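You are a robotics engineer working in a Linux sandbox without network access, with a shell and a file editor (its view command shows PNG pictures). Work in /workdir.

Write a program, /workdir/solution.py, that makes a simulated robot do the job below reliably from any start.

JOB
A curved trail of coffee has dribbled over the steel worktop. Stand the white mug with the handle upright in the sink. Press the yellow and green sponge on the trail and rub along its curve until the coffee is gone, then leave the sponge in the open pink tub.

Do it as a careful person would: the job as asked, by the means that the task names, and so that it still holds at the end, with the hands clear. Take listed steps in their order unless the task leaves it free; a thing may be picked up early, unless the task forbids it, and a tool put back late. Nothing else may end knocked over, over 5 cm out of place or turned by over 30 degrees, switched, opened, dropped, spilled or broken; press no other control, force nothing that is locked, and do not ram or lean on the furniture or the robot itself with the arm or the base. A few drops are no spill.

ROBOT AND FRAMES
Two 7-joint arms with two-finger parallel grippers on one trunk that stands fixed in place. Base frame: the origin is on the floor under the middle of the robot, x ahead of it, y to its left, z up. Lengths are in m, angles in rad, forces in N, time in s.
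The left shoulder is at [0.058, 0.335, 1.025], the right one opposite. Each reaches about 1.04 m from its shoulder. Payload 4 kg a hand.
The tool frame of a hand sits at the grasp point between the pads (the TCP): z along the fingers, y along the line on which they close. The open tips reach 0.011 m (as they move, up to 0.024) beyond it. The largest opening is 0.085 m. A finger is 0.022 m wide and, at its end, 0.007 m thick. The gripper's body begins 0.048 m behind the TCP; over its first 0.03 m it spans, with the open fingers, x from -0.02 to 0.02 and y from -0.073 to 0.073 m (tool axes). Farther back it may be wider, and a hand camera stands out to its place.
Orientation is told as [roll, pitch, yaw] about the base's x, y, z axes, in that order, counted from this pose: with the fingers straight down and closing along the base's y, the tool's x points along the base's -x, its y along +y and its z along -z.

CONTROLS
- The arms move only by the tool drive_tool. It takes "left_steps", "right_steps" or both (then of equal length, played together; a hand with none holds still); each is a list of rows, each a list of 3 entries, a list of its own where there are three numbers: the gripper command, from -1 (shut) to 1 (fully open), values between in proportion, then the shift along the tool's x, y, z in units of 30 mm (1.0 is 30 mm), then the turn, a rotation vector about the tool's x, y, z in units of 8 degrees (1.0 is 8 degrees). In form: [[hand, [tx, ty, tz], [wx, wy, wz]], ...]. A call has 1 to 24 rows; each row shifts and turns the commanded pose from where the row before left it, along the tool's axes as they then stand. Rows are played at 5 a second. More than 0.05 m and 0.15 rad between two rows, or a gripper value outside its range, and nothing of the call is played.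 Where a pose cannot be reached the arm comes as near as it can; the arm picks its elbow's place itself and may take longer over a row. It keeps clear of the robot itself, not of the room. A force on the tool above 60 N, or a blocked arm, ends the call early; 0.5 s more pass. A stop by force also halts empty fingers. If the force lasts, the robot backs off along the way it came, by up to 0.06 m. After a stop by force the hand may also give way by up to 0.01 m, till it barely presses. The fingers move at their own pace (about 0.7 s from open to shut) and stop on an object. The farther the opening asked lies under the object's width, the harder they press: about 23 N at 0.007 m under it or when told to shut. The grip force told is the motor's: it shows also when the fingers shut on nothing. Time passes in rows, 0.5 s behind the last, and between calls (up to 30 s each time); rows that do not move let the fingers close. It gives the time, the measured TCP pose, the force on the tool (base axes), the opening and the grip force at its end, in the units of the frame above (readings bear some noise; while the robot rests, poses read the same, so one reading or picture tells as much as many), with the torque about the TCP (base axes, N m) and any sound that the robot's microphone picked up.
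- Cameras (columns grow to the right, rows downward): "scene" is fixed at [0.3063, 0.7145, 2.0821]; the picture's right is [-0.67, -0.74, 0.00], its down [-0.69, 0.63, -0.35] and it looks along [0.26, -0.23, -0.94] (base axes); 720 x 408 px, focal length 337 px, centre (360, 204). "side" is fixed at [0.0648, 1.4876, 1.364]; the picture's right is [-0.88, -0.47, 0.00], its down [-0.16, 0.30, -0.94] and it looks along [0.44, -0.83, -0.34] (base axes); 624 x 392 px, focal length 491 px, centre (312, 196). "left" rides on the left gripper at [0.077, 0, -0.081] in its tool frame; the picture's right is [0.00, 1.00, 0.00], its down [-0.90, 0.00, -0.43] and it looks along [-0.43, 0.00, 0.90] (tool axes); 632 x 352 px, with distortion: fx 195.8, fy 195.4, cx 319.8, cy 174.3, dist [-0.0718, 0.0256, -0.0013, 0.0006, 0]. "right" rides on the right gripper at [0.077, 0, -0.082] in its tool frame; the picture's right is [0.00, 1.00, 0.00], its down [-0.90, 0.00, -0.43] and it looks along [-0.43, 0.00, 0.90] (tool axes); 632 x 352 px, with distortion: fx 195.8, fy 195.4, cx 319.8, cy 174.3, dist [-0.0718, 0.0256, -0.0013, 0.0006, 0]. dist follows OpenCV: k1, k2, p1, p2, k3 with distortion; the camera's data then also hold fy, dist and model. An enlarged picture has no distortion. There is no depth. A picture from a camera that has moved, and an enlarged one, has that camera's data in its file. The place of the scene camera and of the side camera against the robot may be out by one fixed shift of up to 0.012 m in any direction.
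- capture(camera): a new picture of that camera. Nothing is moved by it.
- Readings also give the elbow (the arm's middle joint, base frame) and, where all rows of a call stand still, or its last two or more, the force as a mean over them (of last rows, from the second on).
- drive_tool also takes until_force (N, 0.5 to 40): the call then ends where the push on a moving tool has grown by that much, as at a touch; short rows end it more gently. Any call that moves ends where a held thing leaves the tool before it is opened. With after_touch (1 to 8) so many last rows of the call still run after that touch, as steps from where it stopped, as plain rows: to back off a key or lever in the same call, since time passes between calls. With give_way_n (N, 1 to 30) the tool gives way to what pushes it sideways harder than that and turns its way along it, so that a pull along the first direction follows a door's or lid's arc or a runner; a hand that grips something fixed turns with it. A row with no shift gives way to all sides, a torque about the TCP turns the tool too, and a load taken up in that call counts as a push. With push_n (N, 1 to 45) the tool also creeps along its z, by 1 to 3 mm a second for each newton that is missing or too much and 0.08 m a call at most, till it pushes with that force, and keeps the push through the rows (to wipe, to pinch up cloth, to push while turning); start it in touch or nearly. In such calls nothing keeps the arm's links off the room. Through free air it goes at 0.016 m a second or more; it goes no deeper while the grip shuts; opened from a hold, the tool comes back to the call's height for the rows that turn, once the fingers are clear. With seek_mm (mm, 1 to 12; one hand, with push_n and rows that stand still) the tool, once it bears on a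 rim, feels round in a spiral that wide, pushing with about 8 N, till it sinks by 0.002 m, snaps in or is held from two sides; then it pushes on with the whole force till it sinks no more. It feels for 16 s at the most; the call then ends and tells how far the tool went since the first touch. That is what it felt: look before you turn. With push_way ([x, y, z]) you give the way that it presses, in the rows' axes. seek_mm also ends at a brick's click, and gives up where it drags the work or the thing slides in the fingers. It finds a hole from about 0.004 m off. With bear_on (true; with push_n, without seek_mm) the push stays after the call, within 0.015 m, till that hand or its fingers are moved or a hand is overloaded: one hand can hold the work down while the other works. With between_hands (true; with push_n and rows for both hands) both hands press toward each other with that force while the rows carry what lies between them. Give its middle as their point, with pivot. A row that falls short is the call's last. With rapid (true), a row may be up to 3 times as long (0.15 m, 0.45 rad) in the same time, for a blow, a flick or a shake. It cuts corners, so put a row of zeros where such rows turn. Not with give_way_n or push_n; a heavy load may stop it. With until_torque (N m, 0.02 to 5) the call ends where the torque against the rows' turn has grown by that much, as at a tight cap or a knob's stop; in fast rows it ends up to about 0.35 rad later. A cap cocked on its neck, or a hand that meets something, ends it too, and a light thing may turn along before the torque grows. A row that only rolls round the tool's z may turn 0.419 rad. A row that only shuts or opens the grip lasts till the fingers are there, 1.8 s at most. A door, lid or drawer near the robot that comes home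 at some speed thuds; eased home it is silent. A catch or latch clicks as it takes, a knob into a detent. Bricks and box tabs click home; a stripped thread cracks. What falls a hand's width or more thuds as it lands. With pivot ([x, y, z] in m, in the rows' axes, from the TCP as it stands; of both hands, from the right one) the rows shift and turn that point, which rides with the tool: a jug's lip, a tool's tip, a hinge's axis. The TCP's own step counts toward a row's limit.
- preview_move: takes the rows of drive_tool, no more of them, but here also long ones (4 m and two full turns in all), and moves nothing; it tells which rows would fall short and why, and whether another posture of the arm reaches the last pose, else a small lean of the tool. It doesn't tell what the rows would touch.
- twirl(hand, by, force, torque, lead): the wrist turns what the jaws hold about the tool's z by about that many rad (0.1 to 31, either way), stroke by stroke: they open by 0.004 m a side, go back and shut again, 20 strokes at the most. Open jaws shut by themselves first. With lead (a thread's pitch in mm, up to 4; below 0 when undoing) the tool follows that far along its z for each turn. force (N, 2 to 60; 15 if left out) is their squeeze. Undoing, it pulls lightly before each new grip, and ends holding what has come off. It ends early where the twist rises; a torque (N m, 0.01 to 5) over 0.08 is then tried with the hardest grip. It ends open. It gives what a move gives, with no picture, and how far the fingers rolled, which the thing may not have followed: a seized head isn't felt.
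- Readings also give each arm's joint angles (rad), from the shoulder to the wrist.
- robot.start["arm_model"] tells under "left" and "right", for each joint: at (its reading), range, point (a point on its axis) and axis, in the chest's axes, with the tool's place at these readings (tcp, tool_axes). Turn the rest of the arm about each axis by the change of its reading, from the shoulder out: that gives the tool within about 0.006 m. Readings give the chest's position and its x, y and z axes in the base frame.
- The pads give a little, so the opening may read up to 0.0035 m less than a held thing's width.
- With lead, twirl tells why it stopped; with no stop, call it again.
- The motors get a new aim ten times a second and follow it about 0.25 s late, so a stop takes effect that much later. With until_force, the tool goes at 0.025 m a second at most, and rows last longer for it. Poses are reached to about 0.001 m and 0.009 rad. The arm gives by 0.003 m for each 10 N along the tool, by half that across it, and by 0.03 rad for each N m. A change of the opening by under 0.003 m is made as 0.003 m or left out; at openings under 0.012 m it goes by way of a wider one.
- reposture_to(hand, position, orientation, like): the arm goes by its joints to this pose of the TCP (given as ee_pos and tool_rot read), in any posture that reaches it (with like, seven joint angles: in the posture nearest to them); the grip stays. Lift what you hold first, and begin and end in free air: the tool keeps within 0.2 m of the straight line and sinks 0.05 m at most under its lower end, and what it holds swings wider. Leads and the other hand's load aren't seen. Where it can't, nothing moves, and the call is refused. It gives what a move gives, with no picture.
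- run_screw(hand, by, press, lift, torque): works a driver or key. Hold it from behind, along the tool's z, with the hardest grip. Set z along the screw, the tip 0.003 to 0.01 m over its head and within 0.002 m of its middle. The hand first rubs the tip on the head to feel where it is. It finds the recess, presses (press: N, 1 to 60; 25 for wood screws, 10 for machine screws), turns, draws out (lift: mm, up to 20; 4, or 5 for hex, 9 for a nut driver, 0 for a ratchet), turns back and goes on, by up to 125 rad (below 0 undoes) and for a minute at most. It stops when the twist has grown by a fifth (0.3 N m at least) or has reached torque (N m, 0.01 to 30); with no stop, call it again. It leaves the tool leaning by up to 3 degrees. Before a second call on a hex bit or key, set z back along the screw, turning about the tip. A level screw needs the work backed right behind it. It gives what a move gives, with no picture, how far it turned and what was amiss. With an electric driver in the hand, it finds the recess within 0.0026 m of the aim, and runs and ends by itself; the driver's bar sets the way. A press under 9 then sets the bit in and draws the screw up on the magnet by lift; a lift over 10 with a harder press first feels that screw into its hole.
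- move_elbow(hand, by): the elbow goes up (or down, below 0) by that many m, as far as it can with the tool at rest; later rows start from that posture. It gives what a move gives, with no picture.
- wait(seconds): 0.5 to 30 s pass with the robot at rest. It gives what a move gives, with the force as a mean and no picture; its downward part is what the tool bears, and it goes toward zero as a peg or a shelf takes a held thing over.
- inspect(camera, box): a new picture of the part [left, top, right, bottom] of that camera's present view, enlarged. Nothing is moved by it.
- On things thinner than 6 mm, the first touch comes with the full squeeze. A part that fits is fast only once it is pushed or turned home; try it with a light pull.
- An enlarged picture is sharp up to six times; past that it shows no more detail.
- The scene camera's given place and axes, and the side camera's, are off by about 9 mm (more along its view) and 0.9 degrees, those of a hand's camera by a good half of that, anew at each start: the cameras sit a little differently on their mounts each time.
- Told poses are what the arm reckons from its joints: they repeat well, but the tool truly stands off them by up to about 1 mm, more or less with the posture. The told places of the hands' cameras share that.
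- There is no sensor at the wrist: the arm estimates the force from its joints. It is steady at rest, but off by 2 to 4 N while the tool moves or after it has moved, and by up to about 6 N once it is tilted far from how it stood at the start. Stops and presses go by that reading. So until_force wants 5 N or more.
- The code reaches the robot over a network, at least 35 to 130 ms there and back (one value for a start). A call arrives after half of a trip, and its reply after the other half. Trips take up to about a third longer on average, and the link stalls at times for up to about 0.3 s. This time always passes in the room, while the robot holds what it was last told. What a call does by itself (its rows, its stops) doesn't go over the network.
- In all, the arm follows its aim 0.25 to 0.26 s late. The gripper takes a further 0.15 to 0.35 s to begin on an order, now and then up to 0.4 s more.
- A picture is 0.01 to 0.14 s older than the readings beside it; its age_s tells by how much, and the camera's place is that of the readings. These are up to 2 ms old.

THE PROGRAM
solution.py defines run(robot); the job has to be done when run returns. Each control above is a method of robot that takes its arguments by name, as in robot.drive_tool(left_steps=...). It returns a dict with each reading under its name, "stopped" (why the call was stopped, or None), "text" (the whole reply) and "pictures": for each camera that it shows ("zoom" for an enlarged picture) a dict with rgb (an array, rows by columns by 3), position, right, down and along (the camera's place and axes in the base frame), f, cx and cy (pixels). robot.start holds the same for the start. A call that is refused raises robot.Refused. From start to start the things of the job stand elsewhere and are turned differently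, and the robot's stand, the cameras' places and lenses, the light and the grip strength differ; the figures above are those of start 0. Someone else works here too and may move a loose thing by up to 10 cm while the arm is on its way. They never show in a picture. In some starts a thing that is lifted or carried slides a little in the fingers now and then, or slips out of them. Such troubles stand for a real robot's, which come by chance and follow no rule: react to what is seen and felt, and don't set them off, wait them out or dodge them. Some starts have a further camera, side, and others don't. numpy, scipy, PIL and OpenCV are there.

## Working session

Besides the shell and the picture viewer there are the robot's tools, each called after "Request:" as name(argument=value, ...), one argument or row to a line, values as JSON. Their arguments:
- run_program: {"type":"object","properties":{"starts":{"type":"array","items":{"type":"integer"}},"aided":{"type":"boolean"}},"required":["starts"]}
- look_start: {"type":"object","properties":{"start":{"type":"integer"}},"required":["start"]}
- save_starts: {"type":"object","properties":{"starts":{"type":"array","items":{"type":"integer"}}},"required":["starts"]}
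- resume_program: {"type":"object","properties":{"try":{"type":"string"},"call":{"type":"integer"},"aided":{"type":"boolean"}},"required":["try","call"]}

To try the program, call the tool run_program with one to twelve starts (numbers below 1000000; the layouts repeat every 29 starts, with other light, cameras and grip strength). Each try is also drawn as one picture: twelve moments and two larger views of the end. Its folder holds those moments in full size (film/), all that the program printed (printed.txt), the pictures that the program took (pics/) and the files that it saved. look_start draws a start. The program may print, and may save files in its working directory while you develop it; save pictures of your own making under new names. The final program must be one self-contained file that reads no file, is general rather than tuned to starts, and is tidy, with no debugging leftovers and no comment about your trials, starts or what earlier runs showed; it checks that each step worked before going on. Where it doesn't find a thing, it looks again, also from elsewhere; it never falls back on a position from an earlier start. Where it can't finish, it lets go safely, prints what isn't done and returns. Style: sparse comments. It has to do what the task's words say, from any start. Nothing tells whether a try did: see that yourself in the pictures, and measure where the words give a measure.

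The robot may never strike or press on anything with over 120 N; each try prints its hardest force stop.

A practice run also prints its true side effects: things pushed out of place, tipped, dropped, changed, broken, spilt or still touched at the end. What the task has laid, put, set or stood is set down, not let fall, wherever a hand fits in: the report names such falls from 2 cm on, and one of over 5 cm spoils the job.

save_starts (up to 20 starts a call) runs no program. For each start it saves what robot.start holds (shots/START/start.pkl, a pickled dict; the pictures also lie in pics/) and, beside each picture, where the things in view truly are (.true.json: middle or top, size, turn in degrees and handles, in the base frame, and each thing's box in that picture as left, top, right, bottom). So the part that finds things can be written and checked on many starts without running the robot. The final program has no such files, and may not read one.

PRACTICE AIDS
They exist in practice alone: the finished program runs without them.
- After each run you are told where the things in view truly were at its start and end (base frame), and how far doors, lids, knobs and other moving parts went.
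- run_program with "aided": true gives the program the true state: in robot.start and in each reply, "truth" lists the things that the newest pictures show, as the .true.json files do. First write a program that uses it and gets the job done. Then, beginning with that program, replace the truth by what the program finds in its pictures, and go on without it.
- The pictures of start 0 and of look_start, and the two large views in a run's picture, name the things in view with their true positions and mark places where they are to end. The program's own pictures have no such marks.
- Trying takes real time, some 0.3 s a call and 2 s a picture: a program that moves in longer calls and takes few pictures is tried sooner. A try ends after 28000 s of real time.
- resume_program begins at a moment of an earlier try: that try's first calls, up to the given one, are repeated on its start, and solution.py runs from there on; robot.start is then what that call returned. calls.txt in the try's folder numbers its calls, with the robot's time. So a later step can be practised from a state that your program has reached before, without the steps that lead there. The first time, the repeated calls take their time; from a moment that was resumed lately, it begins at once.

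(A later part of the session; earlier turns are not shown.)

View /workdir/v/m.png

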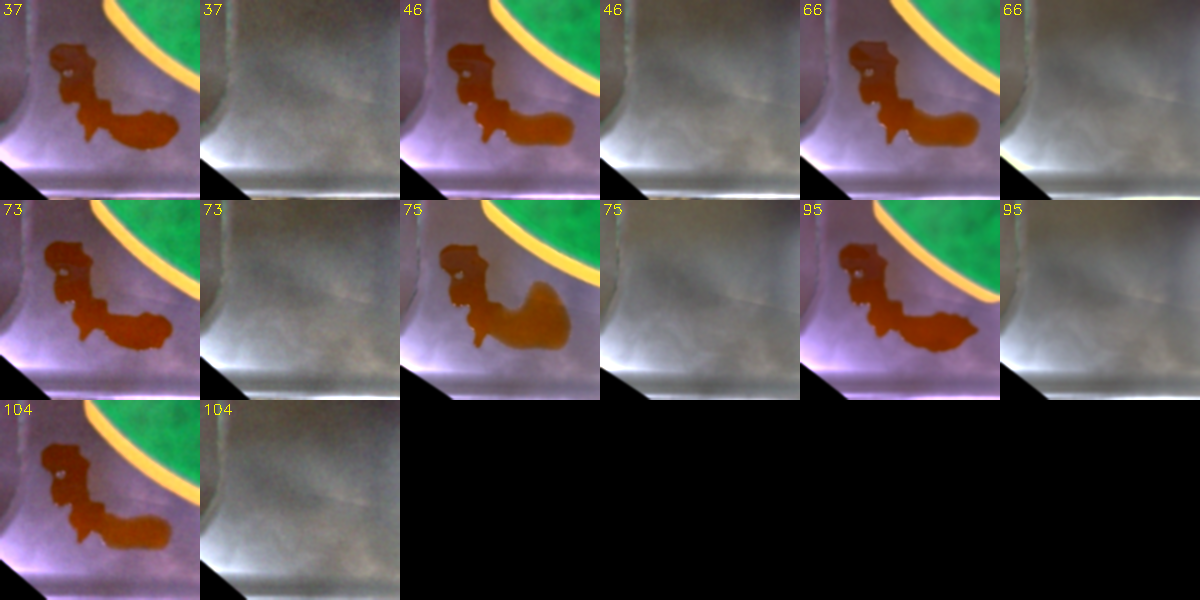

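```bash
cd /workdir && cat build.sh && wc -l src/* && cat src/0_head.py src/1_vision.py
```

```text
#!/bin/bash
cd /workdir
if [ "$1" = final ]; then cat src/[0-3]_*.py | grep -v '^ *DBG\[' > solution.py; else cat src/[0-9]_*.py > solution.py; fi
python -m py_compile solution.py
   41 src/0_head.py
  288 src/1_vision.py
  101 src/2_arm.py
  426 src/3_job.py
   23 src/9_dev.py
  879 total
"""Stand the mug in the sink, wipe up the coffee with the sponge, leave the sponge in the tub."""
from contextlib import suppress

import cv2
import numpy as np
from scipy import ndimage
from scipy.spatial.transform import Rotation

# Sizes of the furniture and the things, in m. Their places come from the hand camera.
WORKTOP = 0.86
SINK_FLOOR = WORKTOP - 0.175
SINK_FROM_DRAIN = np.array([[-0.30, -0.39], [0.09, 0.39]])
MUG_RADIUS, MUG_HEIGHT, MUG_WALL = 0.04, 0.10, 0.005
SPONGE_LENGTH, SPONGE_WIDTH, SPONGE_HEIGHT = 0.09, 0.06, 0.032
TUB_RADIUS, TUB_HEIGHT = 0.103, 0.126
FULL_OPENING, FINGER_WIDTH, FINGER_TIP = 0.085, 0.022, 0.011

# How far the hand camera may sit from its told place, in the tool's axes.
MOUNT_SHIFTS = np.mgrid[-12:13, -10:11, -16:17].reshape(3, -1).T * 0.0015

UP = np.array([0.0, 0.0, 1.0])
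rad = np.radians
norm = np.linalg.norm


class GiveUp(Exception):
    pass


def unit(angle):
    return np.array([np.cos(angle), np.sin(angle)])


def at(xy, z):
    return np.array([xy[0], xy[1], z])


def wrap(angle):
    return (angle + np.pi) % (2 * np.pi) - np.pi


class Grid:
    """A level square of cells; rows run along x, columns along y."""

    def __init__(self, centre, half, cell):
        self.cell = cell
        self.origin = np.asarray(centre)[:2] - half
        self.shape = (int(2 * half / cell) + 1,) * 2
        self.xy = self.place(np.moveaxis(np.indices(self.shape), 0, -1))

    def place(self, index):
        return self.origin + np.asarray(index) * self.cell

    def peak(self, score):
        index = np.unravel_index(np.argmax(score), score.shape)
        return self.place(index), float(score[index])

    def shifted(self, image, by):
        move = np.float32([[1, 0, -by[1] / self.cell], [0, 1, -by[0] / self.cell]])
        return cv2.warpAffine(image, move, self.shape, borderMode=cv2.BORDER_REPLICATE)

    def disc(self, radius):
        size = 2 * int(round(radius / self.cell)) + 1
        return cv2.getStructuringElement(cv2.MORPH_ELLIPSE, (size, size))


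class View:
    """A hand camera picture as log colours, balanced on the grey steel."""

    def __init__(self, picture):
        self.camera = picture
        self.position = np.array(picture['position'])
        logs = np.log(picture['rgb'].astype(np.float32) + 6)
        sample = cv2.blur(logs, (5, 5))[::4, ::4].reshape(-1, 3)
        sample = sample[(sample[:, 1] > np.log(45)) & (sample[:, 1] < np.log(200))]
        tint = sample - sample.mean(1, keepdims=True)
        cast = np.zeros(3, np.float32)
        for limit in (0.2, 0.12, 0.08):
            grey = norm(tint - cast, axis=1) < limit
            if grey.any():
                cast = np.median(tint[grey], axis=0)
        self.logs = logs - cast

    def sample(self, xy, z):
        """The log colours at these places, and which of them are in the picture."""
        c = self.camera
        ray = np.dstack([xy, np.broadcast_to(z, xy.shape[:2])]) - self.position
        depth = np.maximum(ray @ c['along'], 1e-3)
        x, y = ray @ c['right'] / depth, ray @ c['down'] / depth
        r2 = np.minimum(x * x + y * y, 9)
        k1, k2, p1, p2, k3 = c.get('dist', np.zeros(5))
        gain = 1 + r2 * (k1 + r2 * (k2 + r2 * k3))
        u = c['cx'] + c['f'] * (x * gain + 2 * p1 * x * y + p2 * (r2 + 2 * x * x))
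        v = c['cy'] + c.get('fy', c['f']) * (y * gain + p1 * (r2 + 2 * y * y) + 2 * p2 * x * y)
        rows, columns = self.logs.shape[:2]
        seen = (r2 < 9) & (u >= 0) & (u <= columns - 1) & (v >= 0) & (v <= rows - 1)
        u, v = (np.where(seen, a, -9).astype(np.float32) for a in (u, v))
        return cv2.remap(self.logs, u, v, cv2.INTER_LINEAR, borderValue=(4.2,) * 3), seen


def finger_fit(view, pos, axes):
    """For each of MOUNT_SHIFTS, how well the edges of the open fingers' dark pads fit the picture."""
    half, gap, step = FINGER_WIDTH / 2, FULL_OPENING / 2, 0.0015
    along, across = np.linspace(0.006, -0.022, 6), np.linspace(-0.006, 0.006, 5)
    pairs = [[(x, gap, FINGER_TIP + step), (x, gap, FINGER_TIP - step)] for x in across]
    pairs += [[(-half - step, gap, z), (-half + step, gap, z)] for z in along]
    pairs += [[(half, gap + 2 * step, z), (half - step, gap, z)] for z in along]
    points = np.concatenate([pairs, np.multiply(pairs, [1, -1, 1])]).reshape(-1, 3)
    places = pos + (points - MOUNT_SHIFTS[:, None]) @ axes.T
    light = view.sample(places[..., :2], places[..., 2])[0].mean(2)
    return np.clip(light[:, ::2] - light[:, 1::2], -0.2, 0.5).mean(1)


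def whiteness(logs):
    return logs.mean(2) - 2 * np.maximum(np.ptp(logs, axis=2) - 0.12, 0)


def agree(grid, scores):
    """The best place over several views, which may differ by a few mm."""
    if len(scores) > 1:
        scores = [0.9 * cv2.dilate(s, grid.disc(0.004)) + 0.1 * s for s in scores]
    return grid.peak(np.mean(scores, axis=0))


def rim_score(view, grid, z):
    """How well a thin white ring of the mug's size, with a colourless inside, fits round each cell."""
    logs, _ = view.sample(grid.xy, z)
    white = whiteness(logs)
    grey = np.clip((0.3 - np.ptp(logs, axis=2)) / 0.1, 0, 1)
    radius = MUG_RADIUS - MUG_WALL / 2
    angles = rad(np.arange(0, 360, 10))
    outward, inward = 0, 0
    for angle in angles:
        inner, rim, outer = (grid.shifted(white, (radius + d) * unit(angle)) for d in (-0.006, 0, 0.006))
        weight = grid.shifted(grey, radius * unit(angle)) / len(angles)
        outward = outward + weight * np.clip((rim - outer) / 0.25, -0.2, 1)
        inward = inward + weight * np.clip((rim - inner) / 0.15, -0.5, 1)
    inside = grid.disc(0.03).astype(np.float32)
    tint = cv2.filter2D(logs[..., 1] - logs[..., ::2].mean(2), -1, inside / inside.sum())
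    return np.sqrt(np.maximum(outward, 0) * np.maximum(inward, 0)) * np.clip((0.07 - abs(tint)) / 0.035, 0, 1)


def find_mug(views, near, half, floor, least=0.5):
    """The middle of the rim of a mug that stands on this floor, or None."""
    grid = Grid(near, half + MUG_RADIUS + 0.005, 0.0015)
    within = (abs(grid.xy - near) <= half).all(2)
    heights = floor + MUG_HEIGHT + np.array([-0.006, 0, 0.006])
    scores = [within * np.max([rim_score(v, grid, z) for z in heights], axis=0) for v in views]
    middle, score = agree(grid, scores)
    DBG['mug'] = score
    return middle if score > least else None


def find_handle(views, middle, floor):
    angles = rad(np.arange(0, 360, 4))
    out = unit(angles).T[:, None]
    across = unit(angles + np.pi / 2).T[:, None]
    line = middle + out * np.linspace(0.048, 0.072, 9)[None, :, None]
    total = 0
    for view in views:
        ridges = []
        for drop in (0.01, 0.02):
            left, bar, right = (whiteness(view.sample(line + d * across, floor + MUG_HEIGHT - drop)[0])
                                for d in (-0.012, 0, 0.012))
            ridges.append(np.clip(bar - np.maximum(left, right), -0.1, 0.4).mean(1))
        total = total + np.max(ridges, axis=0)
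    DBG['handle'] = total.max() / len(views)
    return angles[np.argmax(ndimage.gaussian_filter1d(total, 1, mode='wrap'))]


def blobs(mask, least=100):
    labels, _ = ndimage.label(mask)
    return [labels == k for k in 1 + np.flatnonzero(np.bincount(labels.ravel())[1:] > least)]


def find_sponge(view, near, half, top):
    """The middle of the sponge's upper face and the angle of its long side, or None."""
    grid = Grid(near, half + SPONGE_LENGTH / 2, 0.001)
    r, g, b = cv2.split(cv2.GaussianBlur(view.sample(grid.xy, top)[0], (0, 0), 1.2))
    green = np.minimum((g - r) / 0.35, (g - b) / 0.24)
    yellow = (g - b) / 0.35 * (abs(g - r) < 0.18)
    distance = abs(view.position[2] - top)
    found = []
    for colour, least in ((green, 0.62), (yellow, 0.95)):
        for blob in blobs(cv2.morphologyEx((colour > least).astype(np.uint8), cv2.MORPH_OPEN, grid.disc(0.005))):
            strength = np.percentile(colour[blob], 75)
            cells = np.argwhere(blob & (colour > 0.55 * strength))
            middle, sides, angle = cv2.minAreaRect(cells.astype(np.float32))
            width, length = (np.sort(sides) + 1) * grid.cell
            long, wide = np.log(length / SPONGE_LENGTH), np.log(width / SPONGE_WIDTH)
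            misfit = abs(long - wide) + abs(long + wide) / 2 * distance / (distance + 0.06)
            if misfit < 0.3 and len(cells) > 0.7 * sides[0] * sides[1] and strength > 1:
                found.append((misfit, grid.place(middle), rad(angle + (90 if sides[0] < sides[1] else 0))))
        if found:
            DBG['sponge'] = min(f[0] for f in found)
            return min(found, key=lambda f: f[0])[1:]
    return None


def tub_score(view, grid, z):
    logs, seen = view.sample(grid.xy, z)
    r, g, b = cv2.split(logs)
    pink = (np.clip((r - g - 0.1) / 0.1, 0, 1) * (g - b < 0.5 * (r - g)) * seen).astype(np.float32)
    total = 0
    for angle in rad(np.arange(0, 360, 8)):
        inner, outer = ((TUB_RADIUS + d) * unit(angle) for d in (-0.004, 0.004))
        step = grid.shifted(logs, inner) - grid.shifted(logs, outer)
        total = total + grid.shifted(pink, inner) * (0.2 + 0.8 * np.minimum(np.abs(step).max(2) / 0.2, 1))
    return total / 45


def find_tub(views, near, half, least=0.45):
    """The middle of the pink rim at the tub's height, or None; the flat lid is too small there."""
    grid = Grid(near, half + TUB_RADIUS + 0.005, 0.0025 if half < 0.15 else 0.004)
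    heights = WORKTOP + TUB_HEIGHT + np.array([-0.006, 0, 0.006])
    scores = [np.max([tub_score(v, grid, z) for z in heights], axis=0) for v in views]
    middle, score = agree(grid, scores)
    DBG['tub'] = score
    return middle if score > least else None


def drain_score(view, grid):
    light = view.sample(grid.xy, SINK_FLOOR)[0].mean(2)
    holes = cv2.morphologyEx(cv2.GaussianBlur(light, (0, 0), 0.7), cv2.MORPH_BLACKHAT, grid.disc(0.006))
    holes = np.minimum(holes, 0.3)
    offset = np.moveaxis(np.indices((81, 81)) - 40, 0, -1) * grid.cell
    radius, angle = norm(offset, axis=2), np.arctan2(offset[..., 1], offset[..., 0])
    sectors = []
    for middle in rad(np.arange(0, 360, 60)):
        sector = abs(wrap(angle - middle)) < rad(40)
        rings = sector & ((abs(radius - 0.018) < 0.003) | (abs(radius - 0.036) < 0.003))
        plain = sector & (radius > 0.044) & (radius < 0.058)
        sectors.append(cv2.filter2D(holes, -1, rings / rings.sum() - 1.5 * plain / plain.sum()))
    return np.min(sectors, axis=0)


def find_drain(views, near, half):
    grid = Grid(near, half, 0.002)
    middle, score = agree(grid, [drain_score(v, grid) for v in views])
    DBG['drain'] = score
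    return middle if score > 0.03 else None


def sink_room(views, drain):
    """For each cell of the sink's floor, the distance to the nearest dish or wall."""
    grid = Grid(drain, 0.42, 0.003)
    low, high = drain + SINK_FROM_DRAIN
    inside = ((grid.xy > low + 0.025) & (grid.xy < high - 0.025)).all(2)
    free = np.zeros(grid.shape, bool)
    for view in views:
        logs, seen = view.sample(grid.xy, SINK_FLOOR)
        light = logs.mean(2) - np.median(logs.mean(2)[inside & seen])
        odd = inside & ((light > 0.45) | ((light > -0.2) & (np.ptp(logs, axis=2) > 0.15)))
        taken = np.zeros(grid.shape, np.uint8)
        for blob in blobs(cv2.morphologyEx(odd.astype(np.uint8), cv2.MORPH_OPEN, grid.disc(0.006))):
            cv2.fillConvexPoly(taken, cv2.convexHull(cv2.findNonZero(blob.astype(np.uint8))), 1)
        free |= inside & seen & (taken == 0)
    free &= norm(grid.xy - drain, axis=2) > 0.04
    return grid, ndimage.distance_transform_edt(free) * grid.cell


def coffee_patches(view, grid):
    """Masks of the dark brown patches that have steel round them."""
    logs, seen = view.sample(grid.xy, WORKTOP)
    logs = cv2.GaussianBlur(logs, (0, 0), 1.5)
    r, g, b = cv2.split(logs)
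    darker = cv2.morphologyEx(logs.mean(2), cv2.MORPH_BLACKHAT, np.ones((121, 121), np.uint8))
    brown = seen & (r - b > 0.2) & (r - g > 0.1) & (g - b > 0.15 * (r - g)) & (darker > 0.15)
    brown = cv2.morphologyEx(brown.astype(np.uint8), cv2.MORPH_OPEN, grid.disc(0.001))
    patches = []
    for blob in blobs(cv2.morphologyEx(brown, cv2.MORPH_CLOSE, grid.disc(0.008)), least=15):
        near_by, around = (cv2.dilate(blob.astype(np.uint8), grid.disc(d)) > 0 for d in (0.005, 0.015))
        if np.mean(np.ptp(logs[around & ~near_by], axis=1) < 0.17) > 0.55:
            patches.append(blob)
    return patches


def find_trail(view, near, half):
    """A grid on the worktop and the cells of the largest patch of coffee, or None."""
    grid = Grid(near, half, 0.001)
    patches = [p for p in coffee_patches(view, grid) if p.sum() * grid.cell ** 2 > 0.0008]
    DBG['trail'] = [int(p.sum()) for p in patches]
    return (grid, max(patches, key=np.sum)) if patches else None


def coffee_near(view, grid, trail):
    close = ndimage.distance_transform_edt(~trail) * grid.cell < 0.04
    return np.any([np.zeros_like(trail)] + [p for p in coffee_patches(view, grid) if close[p].any()], axis=0)


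def main_axes(points):
    return np.linalg.eigh(np.cov(points.T))[1][:, ::-1]


def lanes(points, overlap):
    """Paths for the sponge's middle: along the trail's curve, and beside it where the coffee has spread wide."""
    middle, axes = points.mean(0), main_axes(points)
    along, across = ((points - middle) @ axes).T
    curve = np.polyfit(along, across, 3)
    beside = across - np.polyval(curve, along)
    reach = SPONGE_LENGTH / 2 - overlap
    stretches = [(0, along)]
    for sign in (1, -1):
        excess = (sign * beside).max() - reach
        if excess > 0.007:
            stretches.append((sign * excess, along[sign * beside > reach]))
    paths = []
    for shift, stretch in stretches:
        half = max(np.ptp(stretch) / 2 - SPONGE_WIDTH / 2 + overlap + 0.008, 0.02)
        steps = (stretch.min() + stretch.max()) / 2 + np.linspace(-half, half, 8)
        offsets = np.polyval(curve, steps.clip(along.min(), along.max())) + shift
        paths.append(middle + np.c_[steps, offsets] @ axes.T)
    return paths


def stain_left(view, grid, trail):
    """How much browner the trail is than the steel beside it, in its worst quarter."""
    r, _, b = cv2.split(view.sample(grid.xy, WORKTOP)[0])
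    depth = (ndimage.distance_transform_edt(trail) - ndimage.distance_transform_edt(~trail)) * grid.cell
    inside, outside = ((abs(depth - d) < 0.0025).astype(np.float32) for d in (0.005, -0.005))
    means = [cv2.GaussianBlur((r - b) * band, (0, 0), 5) / (cv2.GaussianBlur(band, (0, 0), 5) + 1e-6)
             for band in (inside, outside)]
    outline = (abs(depth) < 0.0011) & (cv2.dilate(inside, grid.disc(0.008)) > 0)
    step = (means[0] - means[1])[outline]
    order = np.argsort(grid.xy[outline] @ main_axes(grid.xy[trail])[:, 0])
    DBG['parts'] = np.round([part.mean() for part in np.array_split(step[order], 4)], 3)
    return max(part.mean() for part in np.array_split(step[order], 4))
```

```bash
cd /workdir && cat src/2_arm.py src/9_dev.py
```

```text
TOOL_DOWN = np.diag([-1.0, 1.0, -1.0])
MOST_LEAN = rad(32)
MOST_ROWS = 24


def attitude(yaw, lean):
    """The tool's axes: turned by yaw about the vertical, then the fingers swung toward the level vector lean."""
    swing = Rotation.from_rotvec([lean[1], -lean[0], 0])
    return (swing * Rotation.from_euler('z', yaw)).as_matrix() @ TOOL_DOWN


class Arm:
    def __init__(self, robot, side):
        self.robot, self.side = robot, side
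        self.opening, self.yaw = FULL_OPENING, 0.0
        model = robot.start['arm_model'][side]
        joints = np.array(model['point'])
        self.shoulder = robot.start['chest position'] + np.array(robot.start['chest axes']).T @ joints[1]
        self.upper_arm = norm(joints[3] - joints[1])
        self.forearm = norm(joints[5] - joints[3])
        self.hand = norm(model['tcp'] - joints[5])
        self.read(robot.start)

    def read(self, reply):
        self.pos = np.array(reply[self.side + '_ee_pos'])
        self.axes = Rotation.from_euler('xyz', reply[self.side + '_tool_rot']).as_matrix() @ TOOL_DOWN
        self.width = reply[self.side + '_grip_width']
        self.squeeze = reply[self.side + '_grip_force']
        self.elbow = np.array(reply[self.side + '_elbow'])
        self.stopped = reply['stopped']
        fingers = self.axes[:, 2]
        level = max(norm(fingers[:2]), 1e-9)
        self.lean = fingers[:2] * np.arctan2(level, -fingers[2]) / level
        turn = attitude(0, self.lean).T @ self.axes
        self.yaw += wrap(-np.arctan2(turn[1, 0], turn[0, 0]) - self.yaw)

    def bearing(self, place):
        return np.arctan2(place[1] - self.shoulder[1], place[0] - self.shoulder[0])

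    def wrist(self, pos, lean):
        return pos - self.hand * attitude(0, lean)[:, 2] - self.shoulder

    def reaches(self, pos, lean):
        return norm(self.wrist(pos, lean)) < self.upper_arm + self.forearm - 0.013

    def lean_for(self, pos, least=0.0):
        """The smallest outward lean with which the arm reaches pos."""
        for angle in np.arange(least, MOST_LEAN, rad(1)):
            lean = angle * unit(self.bearing(pos))
            if self.reaches(pos, lean):
                break
        return lean

    def play(self, poses, **options):
        pos, axes, rows = self.pos, self.axes, []
        for next_pos, next_axes in poses:
            shift = axes.T @ (next_pos - pos) / 0.03
            turn = Rotation.from_matrix(axes.T @ next_axes).as_rotvec() / rad(8)
            rows.append([2 * self.opening / FULL_OPENING - 1, shift.tolist(), turn.tolist()])
            pos, axes = next_pos, next_axes
        self.read(self.robot.drive_tool(**{self.side + '_steps': rows}, **options))

    def go(self, pos, yaw=None, lean=None, step=0.035, **options):
        """Moves in a straight line; tells whether it got there unhindered."""
        end = np.r_[pos, self.yaw if yaw is None else yaw, self.lean if lean is None else lean]
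        for _ in range(6):
            start = np.r_[self.pos, self.yaw, self.lean]
            count = int(np.ceil(max(norm((end - start)[:3]) / step, norm((end - start)[3:]) / 0.13, 1)))
            path = np.linspace(start, end, count + 1)[1:MOST_ROWS + 1]
            self.play([(p[:3], attitude(p[3], p[4:])) for p in path], **options)
            if self.stopped or count <= MOST_ROWS:
                break
        return not self.stopped and norm(self.pos - pos) < 0.008

    def set_opening(self, opening):
        self.opening = opening
        self.play([(self.pos, self.axes)] * 4)

    def elbow_aside(self):
        wrist = self.wrist(self.pos, self.lean)
        return abs((self.elbow - self.shoulder)[:2] @ unit(np.arctan2(wrist[1], wrist[0]) + np.pi / 2))

    def square_up(self, yaw):
        """Takes the posture with the elbow on top, in which the wrist can turn from yaw to nearly a full turn less."""
        wrist = self.wrist(self.pos, (0, 0))
        span, a, b = norm(wrist), self.upper_arm, self.forearm
        bearing = np.arctan2(wrist[1], wrist[0])
        lift = np.arccos(wrist[2] / span) - np.arccos(np.clip((a * a + span * span - b * b) / (2 * a * span), -1, 1))
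        bend = np.arccos(np.clip((span * span - a * a - b * b) / (2 * a * b), -1, 1))
        like = [-bearing, lift, 0, bend, 0, np.pi - lift - bend, bearing - yaw - np.pi]
        self.yaw = yaw
        self.read(self.robot.reposture_to(hand=self.side, position=self.pos.tolist(), orientation=[0, 0, float(yaw)],
                                          like=[float(q) for q in like]))

    def raise_elbow(self):
        try:
            self.read(self.robot.move_elbow(hand=self.side, by=0.15))
        except self.robot.Refused:
            pass




import json, time, traceback
LOG = open('log.txt', 'w')
def P(*a): print(*a, file=LOG, flush=True)
class _D(dict):
    def __setitem__(s, k, v):
        P('      ', k, np.round(v, 3) if isinstance(v, (float, np.ndarray, np.floating)) else v)
        if k == 'lost': print('LOST', v)
DBG = _D()
np.set_printoptions(precision=3, suppress=True)
_read = Arm.read
def _r(a, r):
    _read(a, r)
    st = [f.name for f in traceback.extract_stack()[:-1] if f.filename == __file__ and not f.name.startswith('_') and f.name not in ('run', 'play', 'go', 'with_sponge')]
    extra = [l for l in r['text'].split('\n') if not l.startswith(('left', 'right', 'chest', 'time', 'stopped', 'stops so'))]
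    P('/'.join(st[-2:]), r['time'], a.pos, round(np.degrees(a.yaw)), np.round(np.degrees(a.lean)), 'w', a.width, a.squeeze, 'e%.2f' % a.elbow_aside(), 'Fz', r[a.side + '_contact_force'][2], (r['stopped'] or '').replace('the force on the tool changed by as much as was asked', 'TOUCH').split(';')[0], extra or '')
Arm.read = _r
_withdraw = Job.withdraw
def _w(j):
    if not j.held and j.trail_pose: j.look_at_trail()
    _withdraw(j)
Job.withdraw = _w
```

```bash
cd /workdir && cat src/3_job.py; cat sm.py tr.py
```

```text
TRIES = 5
LOOK_HEIGHT = WORKTOP + 0.28
MUG_GRIP_DEPTH = 0.015
SPONGE_GRIP = 0.04
WIPE_FORCE = 8


class Lost(Exception):
    """The thing is no longer in the fingers."""


class Job:
    def __init__(self, robot):
        self.robot = robot
        self.arm = Arm(robot, 'left')
        self.front = self.arm.shoulder[:2] + [0.58, 0]
        self.held = self.taken_from = None
        self.view = self.overview = None
        self.mount_fit = -norm(MOUNT_SHIFTS, axis=1)
        self.drain = self.tub = self.trail = self.trail_pose = None

    def look(self):
        """A picture from the hand, its camera's place corrected by where the open fingers show in it."""
        arm = self.arm
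        self.view = View(self.robot.capture(camera='left')['pictures']['left'])
        if arm.width > FULL_OPENING - 0.001 and arm.pos[2] > WORKTOP + 0.2:
            self.mount_fit += finger_fit(self.view, arm.pos, arm.axes)
        self.view.position += arm.axes @ MOUNT_SHIFTS[np.argmax(self.mount_fit)]
        DBG['pic'] = MOUNT_SHIFTS[np.argmax(self.mount_fit)]
        return self.view

    def check_grip(self):
        arm = self.arm
        firm = arm.squeeze > 2.5 and arm.width > 0.002
        if self.held and not firm:
            self.held = None
            raise Lost

    def move(self, pos, yaw=None, lean=None):
        """A move through free air."""
        arm = self.arm
        for _ in range(3):
            arrived = arm.go(pos, yaw, lean)
            self.check_grip()
            if not arrived or arm.elbow_aside() > 0.11:
                arm.raise_elbow()
            if arrived:
                return
        raise GiveUp('the arm is hindered')

    def feel(self, pos, yaw=None, lean=None, force=6):
        """A slow move that ends at a touch; tells whether there was one."""
        self.arm.go(pos, yaw, lean, step=0.02, until_force=force)
        self.check_grip()
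        return bool(self.arm.stopped)

    def rise(self, z):
        """Up to height z, drawing back toward the shoulder as far as the reach needs it."""
        arm = self.arm
        if arm.pos[2] < z:
            pos = at(arm.pos, z)
            while not arm.reaches(pos, arm.lean):
                pos[:2] -= 0.005 * unit(arm.bearing(pos))
            self.move(pos)

    def hold(self, thing):
        self.held, self.taken_from = thing, (self.arm.pos, self.arm.yaw, self.arm.lean)

    def release(self, opening):
        self.held = None
        self.arm.set_opening(opening)

    def look_from(self, xy, z=LOOK_HEIGHT):
        """With the camera on the robot's side of the hand, where the steel throws back no glare."""
        arm = self.arm
        pos = at(xy, z)
        self.rise(WORKTOP + 0.16)
        self.move(pos, arm.bearing(pos) - rad(18), arm.lean_for(pos, rad(5)))
        return self.look()

    def search(self, what, find):
        """Looks from one place after another until find(latest views) gives something."""
        views = []
        for offset in ([-0.06, 0.085], [-0.06, -0.085], [-0.02, 0], [-0.14, 0], [-0.06, 0.22], [-0.08, -0.15]):
            views.append(self.look_from(self.front + offset))
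            found = find(views[::-1])
            if found is not None:
                return found
        raise GiveUp(f"the {what} wasn't found")

    def get_ready(self):
        other = Arm(self.robot, 'right')
        if other.pos[0] > 0.31:
            other.go(np.r_[0.30, other.pos[1:]])
        self.arm.square_up(self.arm.bearing(self.arm.pos) - rad(25))

    def survey(self):
        def landmarks(views):
            if self.drain is None:
                self.drain = find_drain(views[:1], self.front + [0.15, 0.5], 0.35)
            if len(views) > 1:
                self.tub = find_tub(views[:2], self.front + [0.1, -0.1], 0.3, least=0.38)
            return None if self.drain is None or self.tub is None else views

        return self.search('sink or the tub', landmarks)

    # The mug

    def choose_spot(self):
        """A free place on the sink's floor, as near to the arm as the room allows."""
        arm, views = self.arm, []
        for offset, z in (([-0.23, -0.23], 0.22), ([-0.21, -0.09], 0.17), ([-0.17, -0.16], 0.17)):
            pos = at(self.drain + offset, WORKTOP + z)
            self.move(pos, arm.bearing(pos) - np.pi, arm.lean_for(pos, rad(20)))
            views.append(self.look())
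            drain = find_drain(views[-2:], self.drain, 0.2)
            if drain is None or len(views) < 2:
                continue
            self.drain = drain
            grid, room = sink_room(views[-2:], drain)
            distance = norm(grid.xy - arm.shoulder[:2], axis=2)
            spot, score = grid.peak(np.where(room > 0.075, np.minimum(room, 0.12) - 0.05 * distance, -1))
            DBG['spot'] = (spot, room.max(), score)
            if score > -1:
                return spot
        raise GiveUp('no free place was found in the sink')

    def mug_hold(self, mug, side, tilt, floor):
        """The pose that pinches the mug's wall on this side, leaning along the wall."""
        pos = at(mug + (MUG_RADIUS - MUG_WALL / 2) * unit(side), floor + MUG_HEIGHT - MUG_GRIP_DEPTH)
        return pos, side - 1.5 * np.pi, tilt * unit(side - np.pi / 2)

    def choose_side(self, mug, present, tilt, floor, avoid):
        def merit(side):
            pos, _, lean = self.mug_hold(mug, side, tilt, floor)
            clear = min([abs(wrap(side - a)) for a in avoid] + [rad(60)])
            near_tub = norm(pos[:2] - self.tub) < TUB_RADIUS + 0.09
            too_far = not self.arm.reaches(pos + 0.05 * UP, lean)
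            return clear - 0.2 * abs(side - rad(100)) - 0.1 * abs(side - present) - 0.5 * near_tub - 2 * too_far

        return max(rad(np.arange(15, 171, 5)), key=merit)

    def hover_over_mug(self, mug, side, tilt, floor):
        pos, yaw, lean = self.mug_hold(mug, side, tilt, floor)
        pos = pos + at(-0.03 * unit(side - np.pi / 2), 0.1)
        while not self.arm.reaches(pos, lean):
            pos[:2] -= 0.005 * unit(self.arm.bearing(pos))
        self.arm.opening = 0.046
        self.move(pos, yaw, lean)
        return self.look()

    def take_mug(self, mug, tilt, floor, avoid):
        """Looks from above and again from close by, following the mug if it has moved; tells whether it is held."""
        side = rad(100)
        for _ in range(2 * TRIES):
            view = self.hover_over_mug(mug, side, tilt, floor)
            seen = find_mug([view], mug, 0.12, floor)
            if seen is None:
                return False
            best = self.choose_side(seen, side, tilt, floor, avoid + [find_handle([view], seen, floor)])
            settled = norm(seen - mug) < 0.025 and abs(best - side) < rad(12)
            mug, side = seen, best
            if settled:
                pos, yaw, lean = self.mug_hold(mug, side, tilt, floor)
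                self.move(pos + 0.043 * UP, yaw, lean)
                mug = find_mug([self.look()], mug, 0.12, floor, least=0.4)
                if mug is None:
                    return False
                if norm(mug - seen) < 0.015:
                    return self.pinch_mug(pos, side, avoid)
                self.rise(pos[2] + 0.09)
        return False

    def pinch_mug(self, pos, side, avoid):
        arm = self.arm
        self.feel(pos, force=8)
        if arm.pos[2] > pos[2] + 0.006:
            avoid.append(side)
            return False
        arm.set_opening(0)
        if 0.002 < arm.width < 0.013:
            self.hold('mug')
            return True
        if arm.width > 0.002:
            avoid.append(side)
        self.release(0.046)
        return False

    def stand_mug(self, pos, yaw, lean):
        arm = self.arm
        low = self.drain + SINK_FROM_DRAIN[0]
        entry = at([pos[0], min(low[1] + 0.14, pos[1])], WORKTOP + MUG_HEIGHT + 0.04)
        if arm.pos[2] > WORKTOP:
            self.rise(entry[2])
            self.move(entry, yaw, lean)
        self.move(pos + 0.1 * UP, yaw, lean)
        self.move(pos + 0.05 * UP)
        for force in (6, 9):
            if self.feel(pos - 0.02 * UP, force=force) and arm.pos[2] < pos[2] + 0.03:
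                break
        else:
            raise GiveUp("the mug didn't come down on the sink's floor")
        self.release(0.04)
        self.move(arm.pos + 0.06 * UP)
        self.move(at(0.5 * (pos + entry), WORKTOP + 0.09))
        self.entry = entry

    def mug_into_sink(self):
        arm = self.arm
        views = self.survey()
        mug = find_mug(views[:2], self.front, 0.25, WORKTOP)
        spot = self.choose_spot()
        side = arm.bearing(spot) + np.pi / 2
        tilt = norm(arm.lean_for(self.mug_hold(spot, side, 0, SINK_FLOOR)[0] + 0.1 * UP, rad(8)))
        avoid = []
        for _ in range(TRIES):
            if mug is None:
                arm.opening = FULL_OPENING
                mug = self.search('mug', lambda v: find_mug(v[:2], self.front, 0.25, WORKTOP) if v[1:] else None)
            try:
                if self.take_mug(mug, tilt, WORKTOP, avoid):
                    self.stand_mug(*self.mug_hold(spot, side, tilt, SINK_FLOOR))
                    stands = find_mug([self.look()], spot, 0.06, SINK_FLOOR) is not None
                    self.move(self.entry + 0.03 * UP)
                    if stands:
                        return
            except Lost:
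                DBG['lost'] = 'mug'
                self.look()
                self.release(0.046)
            self.rise(WORKTOP + 0.18)
            mug = None
        raise GiveUp("the mug couldn't be stood in the sink")

    # The sponge

    def take_sponge(self):
        arm = self.arm
        top = WORKTOP + SPONGE_HEIGHT
        for _ in range(TRIES):
            arm.opening = FULL_OPENING
            found = self.search('sponge', lambda v: find_sponge(v[0], self.front, 0.3, top))
            self.overview = self.view
            heights = [0.09, 0.04]
            for _ in range(6):
                middle, angle = found
                pos = at(middle, top - 0.001)
                yaw = arm.yaw + wrap(2 * (angle - arm.yaw)) / 2
                if yaw > arm.bearing(pos) - rad(15):
                    yaw -= np.pi
                lean = arm.lean_for(pos + 0.02 * UP)
                hover = pos - heights[0] * attitude(0, lean)[:, 2]
                while not arm.reaches(hover, lean):
                    hover[:2] -= 0.003 * unit(arm.bearing(hover))
                self.move(hover, yaw, lean)
                found = find_sponge(self.look(), middle, 0.13, top)
                if found is None:
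                    break
                if norm(found[0] - middle) > 0.015 or abs(wrap(2 * (found[1] - angle))) > rad(20):
                    self.rise(top + 0.08)
                    heights = [0.09, 0.04]
                else:
                    heights.pop(0)
                if not heights:
                    if self.pinch_sponge(at(found[0], pos[2])):
                        return
                    break
        raise GiveUp("the sponge couldn't be picked up")

    def pinch_sponge(self, pos):
        arm = self.arm
        self.move(pos - 0.04 * arm.axes[:, 2])
        self.feel(pos, force=7)
        seen = find_sponge(self.look(), pos[:2], 0.04, WORKTOP + SPONGE_HEIGHT)
        DBG['pinch'] = None if seen is None else seen[0] - arm.pos[:2]
        if arm.pos[2] > pos[2] + 0.004 or seen is None or norm(seen[0] - arm.pos[:2]) > 0.017:
            return False
        arm.set_opening(SPONGE_GRIP)
        if arm.squeeze < 2.5 or arm.width > SPONGE_WIDTH:
            self.release(FULL_OPENING)
            return False
        self.hold('sponge')
        return True

    def with_sponge(self, step):
        """Does the step, picking the sponge up again whenever it is lost."""
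        for _ in range(TRIES):
            try:
                if not self.held:
                    self.take_sponge()
                return step()
            except Lost:
                DBG['lost'] = 'sponge'
                self.look()
                self.release(FULL_OPENING)
        raise GiveUp('the sponge keeps slipping away')

    def look_at_trail(self):
        middle, yaw = self.trail_pose
        pos = at(middle + 0.06 * unit(yaw), WORKTOP + 0.24)
        self.rise(WORKTOP + 0.09)
        self.move(pos, yaw, self.arm.lean_for(pos))
        return self.look()

    def locate_trail(self):
        def aim(trail):
            points = trail[0].xy[trail[1]]
            across = np.arctan2(*main_axes(points)[::-1, 1])
            limit = self.arm.bearing(points.mean(0)) - rad(15)
            self.trail_pose = points.mean(0), limit - (limit - across) % np.pi

        rough = find_trail(self.overview, self.front, 0.3)
        for _ in range(3):
            aim(rough or self.search('trail', lambda v: find_trail(v[0], self.front, 0.3)))
            self.trail = find_trail(self.look_at_trail(), self.trail_pose[0], 0.16)
            if self.trail:
                return
            rough = None
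        raise GiveUp("the trail wasn't found")

    def rub(self, line):
        arm = self.arm
        touch = WORKTOP + SPONGE_HEIGHT
        self.move(at(line[0], touch + 0.03), self.trail_pose[1], arm.lean_for(at(line[0], touch + 0.03)))
        self.feel(at(line[0], touch - 0.008))
        axes = arm.axes
        for _ in range(3):
            stroke = [*line[1:], *line[-2::-1]]
            arm.play([(at(p, arm.pos[2]), axes) for p in stroke], push_n=WIPE_FORCE)
            self.check_grip()
            if arm.stopped:
                break

    def wipe(self):
        if self.trail is None:
            self.locate_trail()
        grid, cells = self.trail
        overlap, before = 0.015, np.inf
        for _ in range(10):
            for line in lanes(grid.xy[cells], overlap):
                self.rub(line)
            view = self.look_at_trail()
            film, wet = stain_left(view, grid, cells), coffee_near(view, grid, cells)
            DBG['wet'] = int(wet.sum())
            if wet.any():
                cells |= wet
                overlap, before = min(overlap + 0.007, 0.036), np.inf
            elif film < 0.035 and before - film < 0.008:
                return
            else:
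                before = film
        raise GiveUp("the coffee doesn't come off")

    def wipe_trail(self):
        self.with_sponge(self.wipe)

    def over_tub(self, z, outward=0.0):
        """The pose at height z on the slanted way into the tub."""
        arm = self.arm
        bearing = arm.bearing(self.tub)
        slope = np.tan(norm(arm.lean_for(at(self.tub, WORKTOP + 0.045), rad(10))))
        pos = at(self.tub + (outward - 0.01 + slope * (WORKTOP + 0.08 - z)) * unit(bearing), z)
        return pos, bearing - np.pi, arm.lean_for(pos, np.arctan(slope))

    def line_up_over_tub(self):
        rim = WORKTOP + TUB_HEIGHT
        for _ in range(TRIES):
            self.rise(rim + 0.09)
            for z in (rim + 0.09, rim + 0.06):
                self.move(*self.over_tub(z))
                expected, seen = self.tub, find_tub([self.look()], self.tub, 0.12)
                self.tub = self.search('tub', lambda v: find_tub(v[:1], expected, 0.25)) if seen is None else seen
                if seen is None or norm(seen - expected) > 0.025:
                    break
            else:
                return
        raise GiveUp("the tub doesn't stay in place")

    def lay_sponge(self):
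        """An early touch is the hand's body on the near rim, so the next attempt goes in farther out."""
        arm = self.arm
        rim = WORKTOP + TUB_HEIGHT
        for outward, highest in ((0, 0.055), (0.012, 0.06), (0.006, 0.072), (0.02, 0.072), (-0.01, 0.072)):
            self.line_up_over_tub()
            self.move(*self.over_tub(rim + 0.055, outward))
            self.feel(*self.over_tub(WORKTOP + 0.025, outward))
            if arm.pos[2] < WORKTOP + highest:
                self.release(SPONGE_WIDTH + 0.01)
            self.move(*self.over_tub(rim + 0.09, outward))
            if not self.held:
                if find_sponge(self.look(), self.tub, 0.08, WORKTOP + SPONGE_HEIGHT + 0.005) is None:
                    raise Lost
                return
        raise GiveUp("the sponge couldn't be laid in the tub")

    def sponge_into_tub(self):
        self.with_sponge(self.lay_sponge)

    def put_back(self):
        pos, yaw, lean = self.taken_from
        self.rise(WORKTOP + 0.18)
        self.move(pos + 0.05 * UP, yaw, lean)
        self.feel(pos - 0.02 * UP)
        self.release(self.arm.width + 0.032)

    def withdraw(self):
        with suppress(GiveUp, Lost, self.robot.Refused):
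            if self.held:
                self.put_back()
        with suppress(GiveUp, Lost, self.robot.Refused):
            self.rise(WORKTOP + 0.2)
            self.move(at(self.front - [0.2, 0], LOOK_HEIGHT), lean=(0, 0))


def run(robot):
    job = Job(robot)
    steps = [('the mug into the sink', job.mug_into_sink), ('wiping up the coffee', job.wipe_trail),
             ('the sponge into the tub', job.sponge_into_tub)]
    try:
        job.get_ready()
        while steps:
            steps[0][1]()
            steps.pop(0)
    except (GiveUp, robot.Refused) as trouble:
        print(f"Not done: {', '.join(name for name, _ in steps)} ({trouble}).")
    job.withdraw()
# one-line digest per run folder
import sys,glob,re
for d in sorted(glob.glob(f'runs/{sys.argv[1]}_*'),key=lambda d:int(d.split('start')[1])):
    L=open(d+'/log.txt').read().split('\n'); o=[d.split('start')[1]]
    def vals(k): return [l.split()[1] for l in L if l.strip().startswith(k+' ')]
    def z(k): return [re.search(r'\[(.*?)\]',l)[1].split()[2] for l in L if l.startswith(k)]
    o+=['mug',','.join("%.0f"%(100*float(v)) for v in vals('mug')),'grip',','.join(re.search(r' w (\S+)',l)[1][3:] for l in L if l.startswith('pinch_mug/set_op')),'set',','.join(z('stand_mug/feel')),'spg',','.join("%.0f"%(100*float(v)) for v in vals('sponge'))]
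    o+=['stain',','.join('%.0f'%(1000*max(map(float,l.split('[')[1].strip(']').split()))) for l in L if l.strip().startswith('parts')),'wet',','.join(vals('wet')),'rubs%d'%len(z('rub/feel')),'tub',','.join("%.0f"%(100*float(v)) for v in vals('tub')),'lay',','.join(z('lay_sponge/feel'))]
    o+=['elb%d'%sum('raise_elbow' in l for l in L)]+['LOST '+v for v in vals('lost')]+list({l.split('[',3)[-1][:60] for l in L if l.rstrip().endswith("']") or l.rstrip().endswith('"]')})
    print(' '.join(o))
from dev import *
import sys
ims=[]
for d in sorted(glob.glob(f'runs/{sys.argv[1]}_*'),key=lambda d:int(d.split('start')[1])):
    fs=sorted(glob.glob(d+'/pics/*left.png'))[1:]; P=[load(f) for f in fs]
    T=[p for p in P if abs(p['position'][2]-1.181)<0.012 and p['position'][1]<0.5 and p['position'][0]<0.65]
    c=T[0]['position']; x,y=c[0]+.015,c[1]-.01
    for p in(T[0],T[-1]):
        im=rect(p,.86,x-.11,x+.11,y-.11,y+.11,0.0011,False).astype('f4')[:200,:200]
        im=cv2.GaussianBlur(im,(0,0),1); im*=110/np.median(im.reshape(-1,3),0); g=im.mean(2,keepdims=True)
        im=np.clip(g+(im-g)*3,0,255).astype('u1'); cv2.putText(im,d.split('start')[1],(2,14),0,.5,(0,255,255)); ims.append(im)
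cv2.imwrite('v/m.png',mont(ims,6))
```

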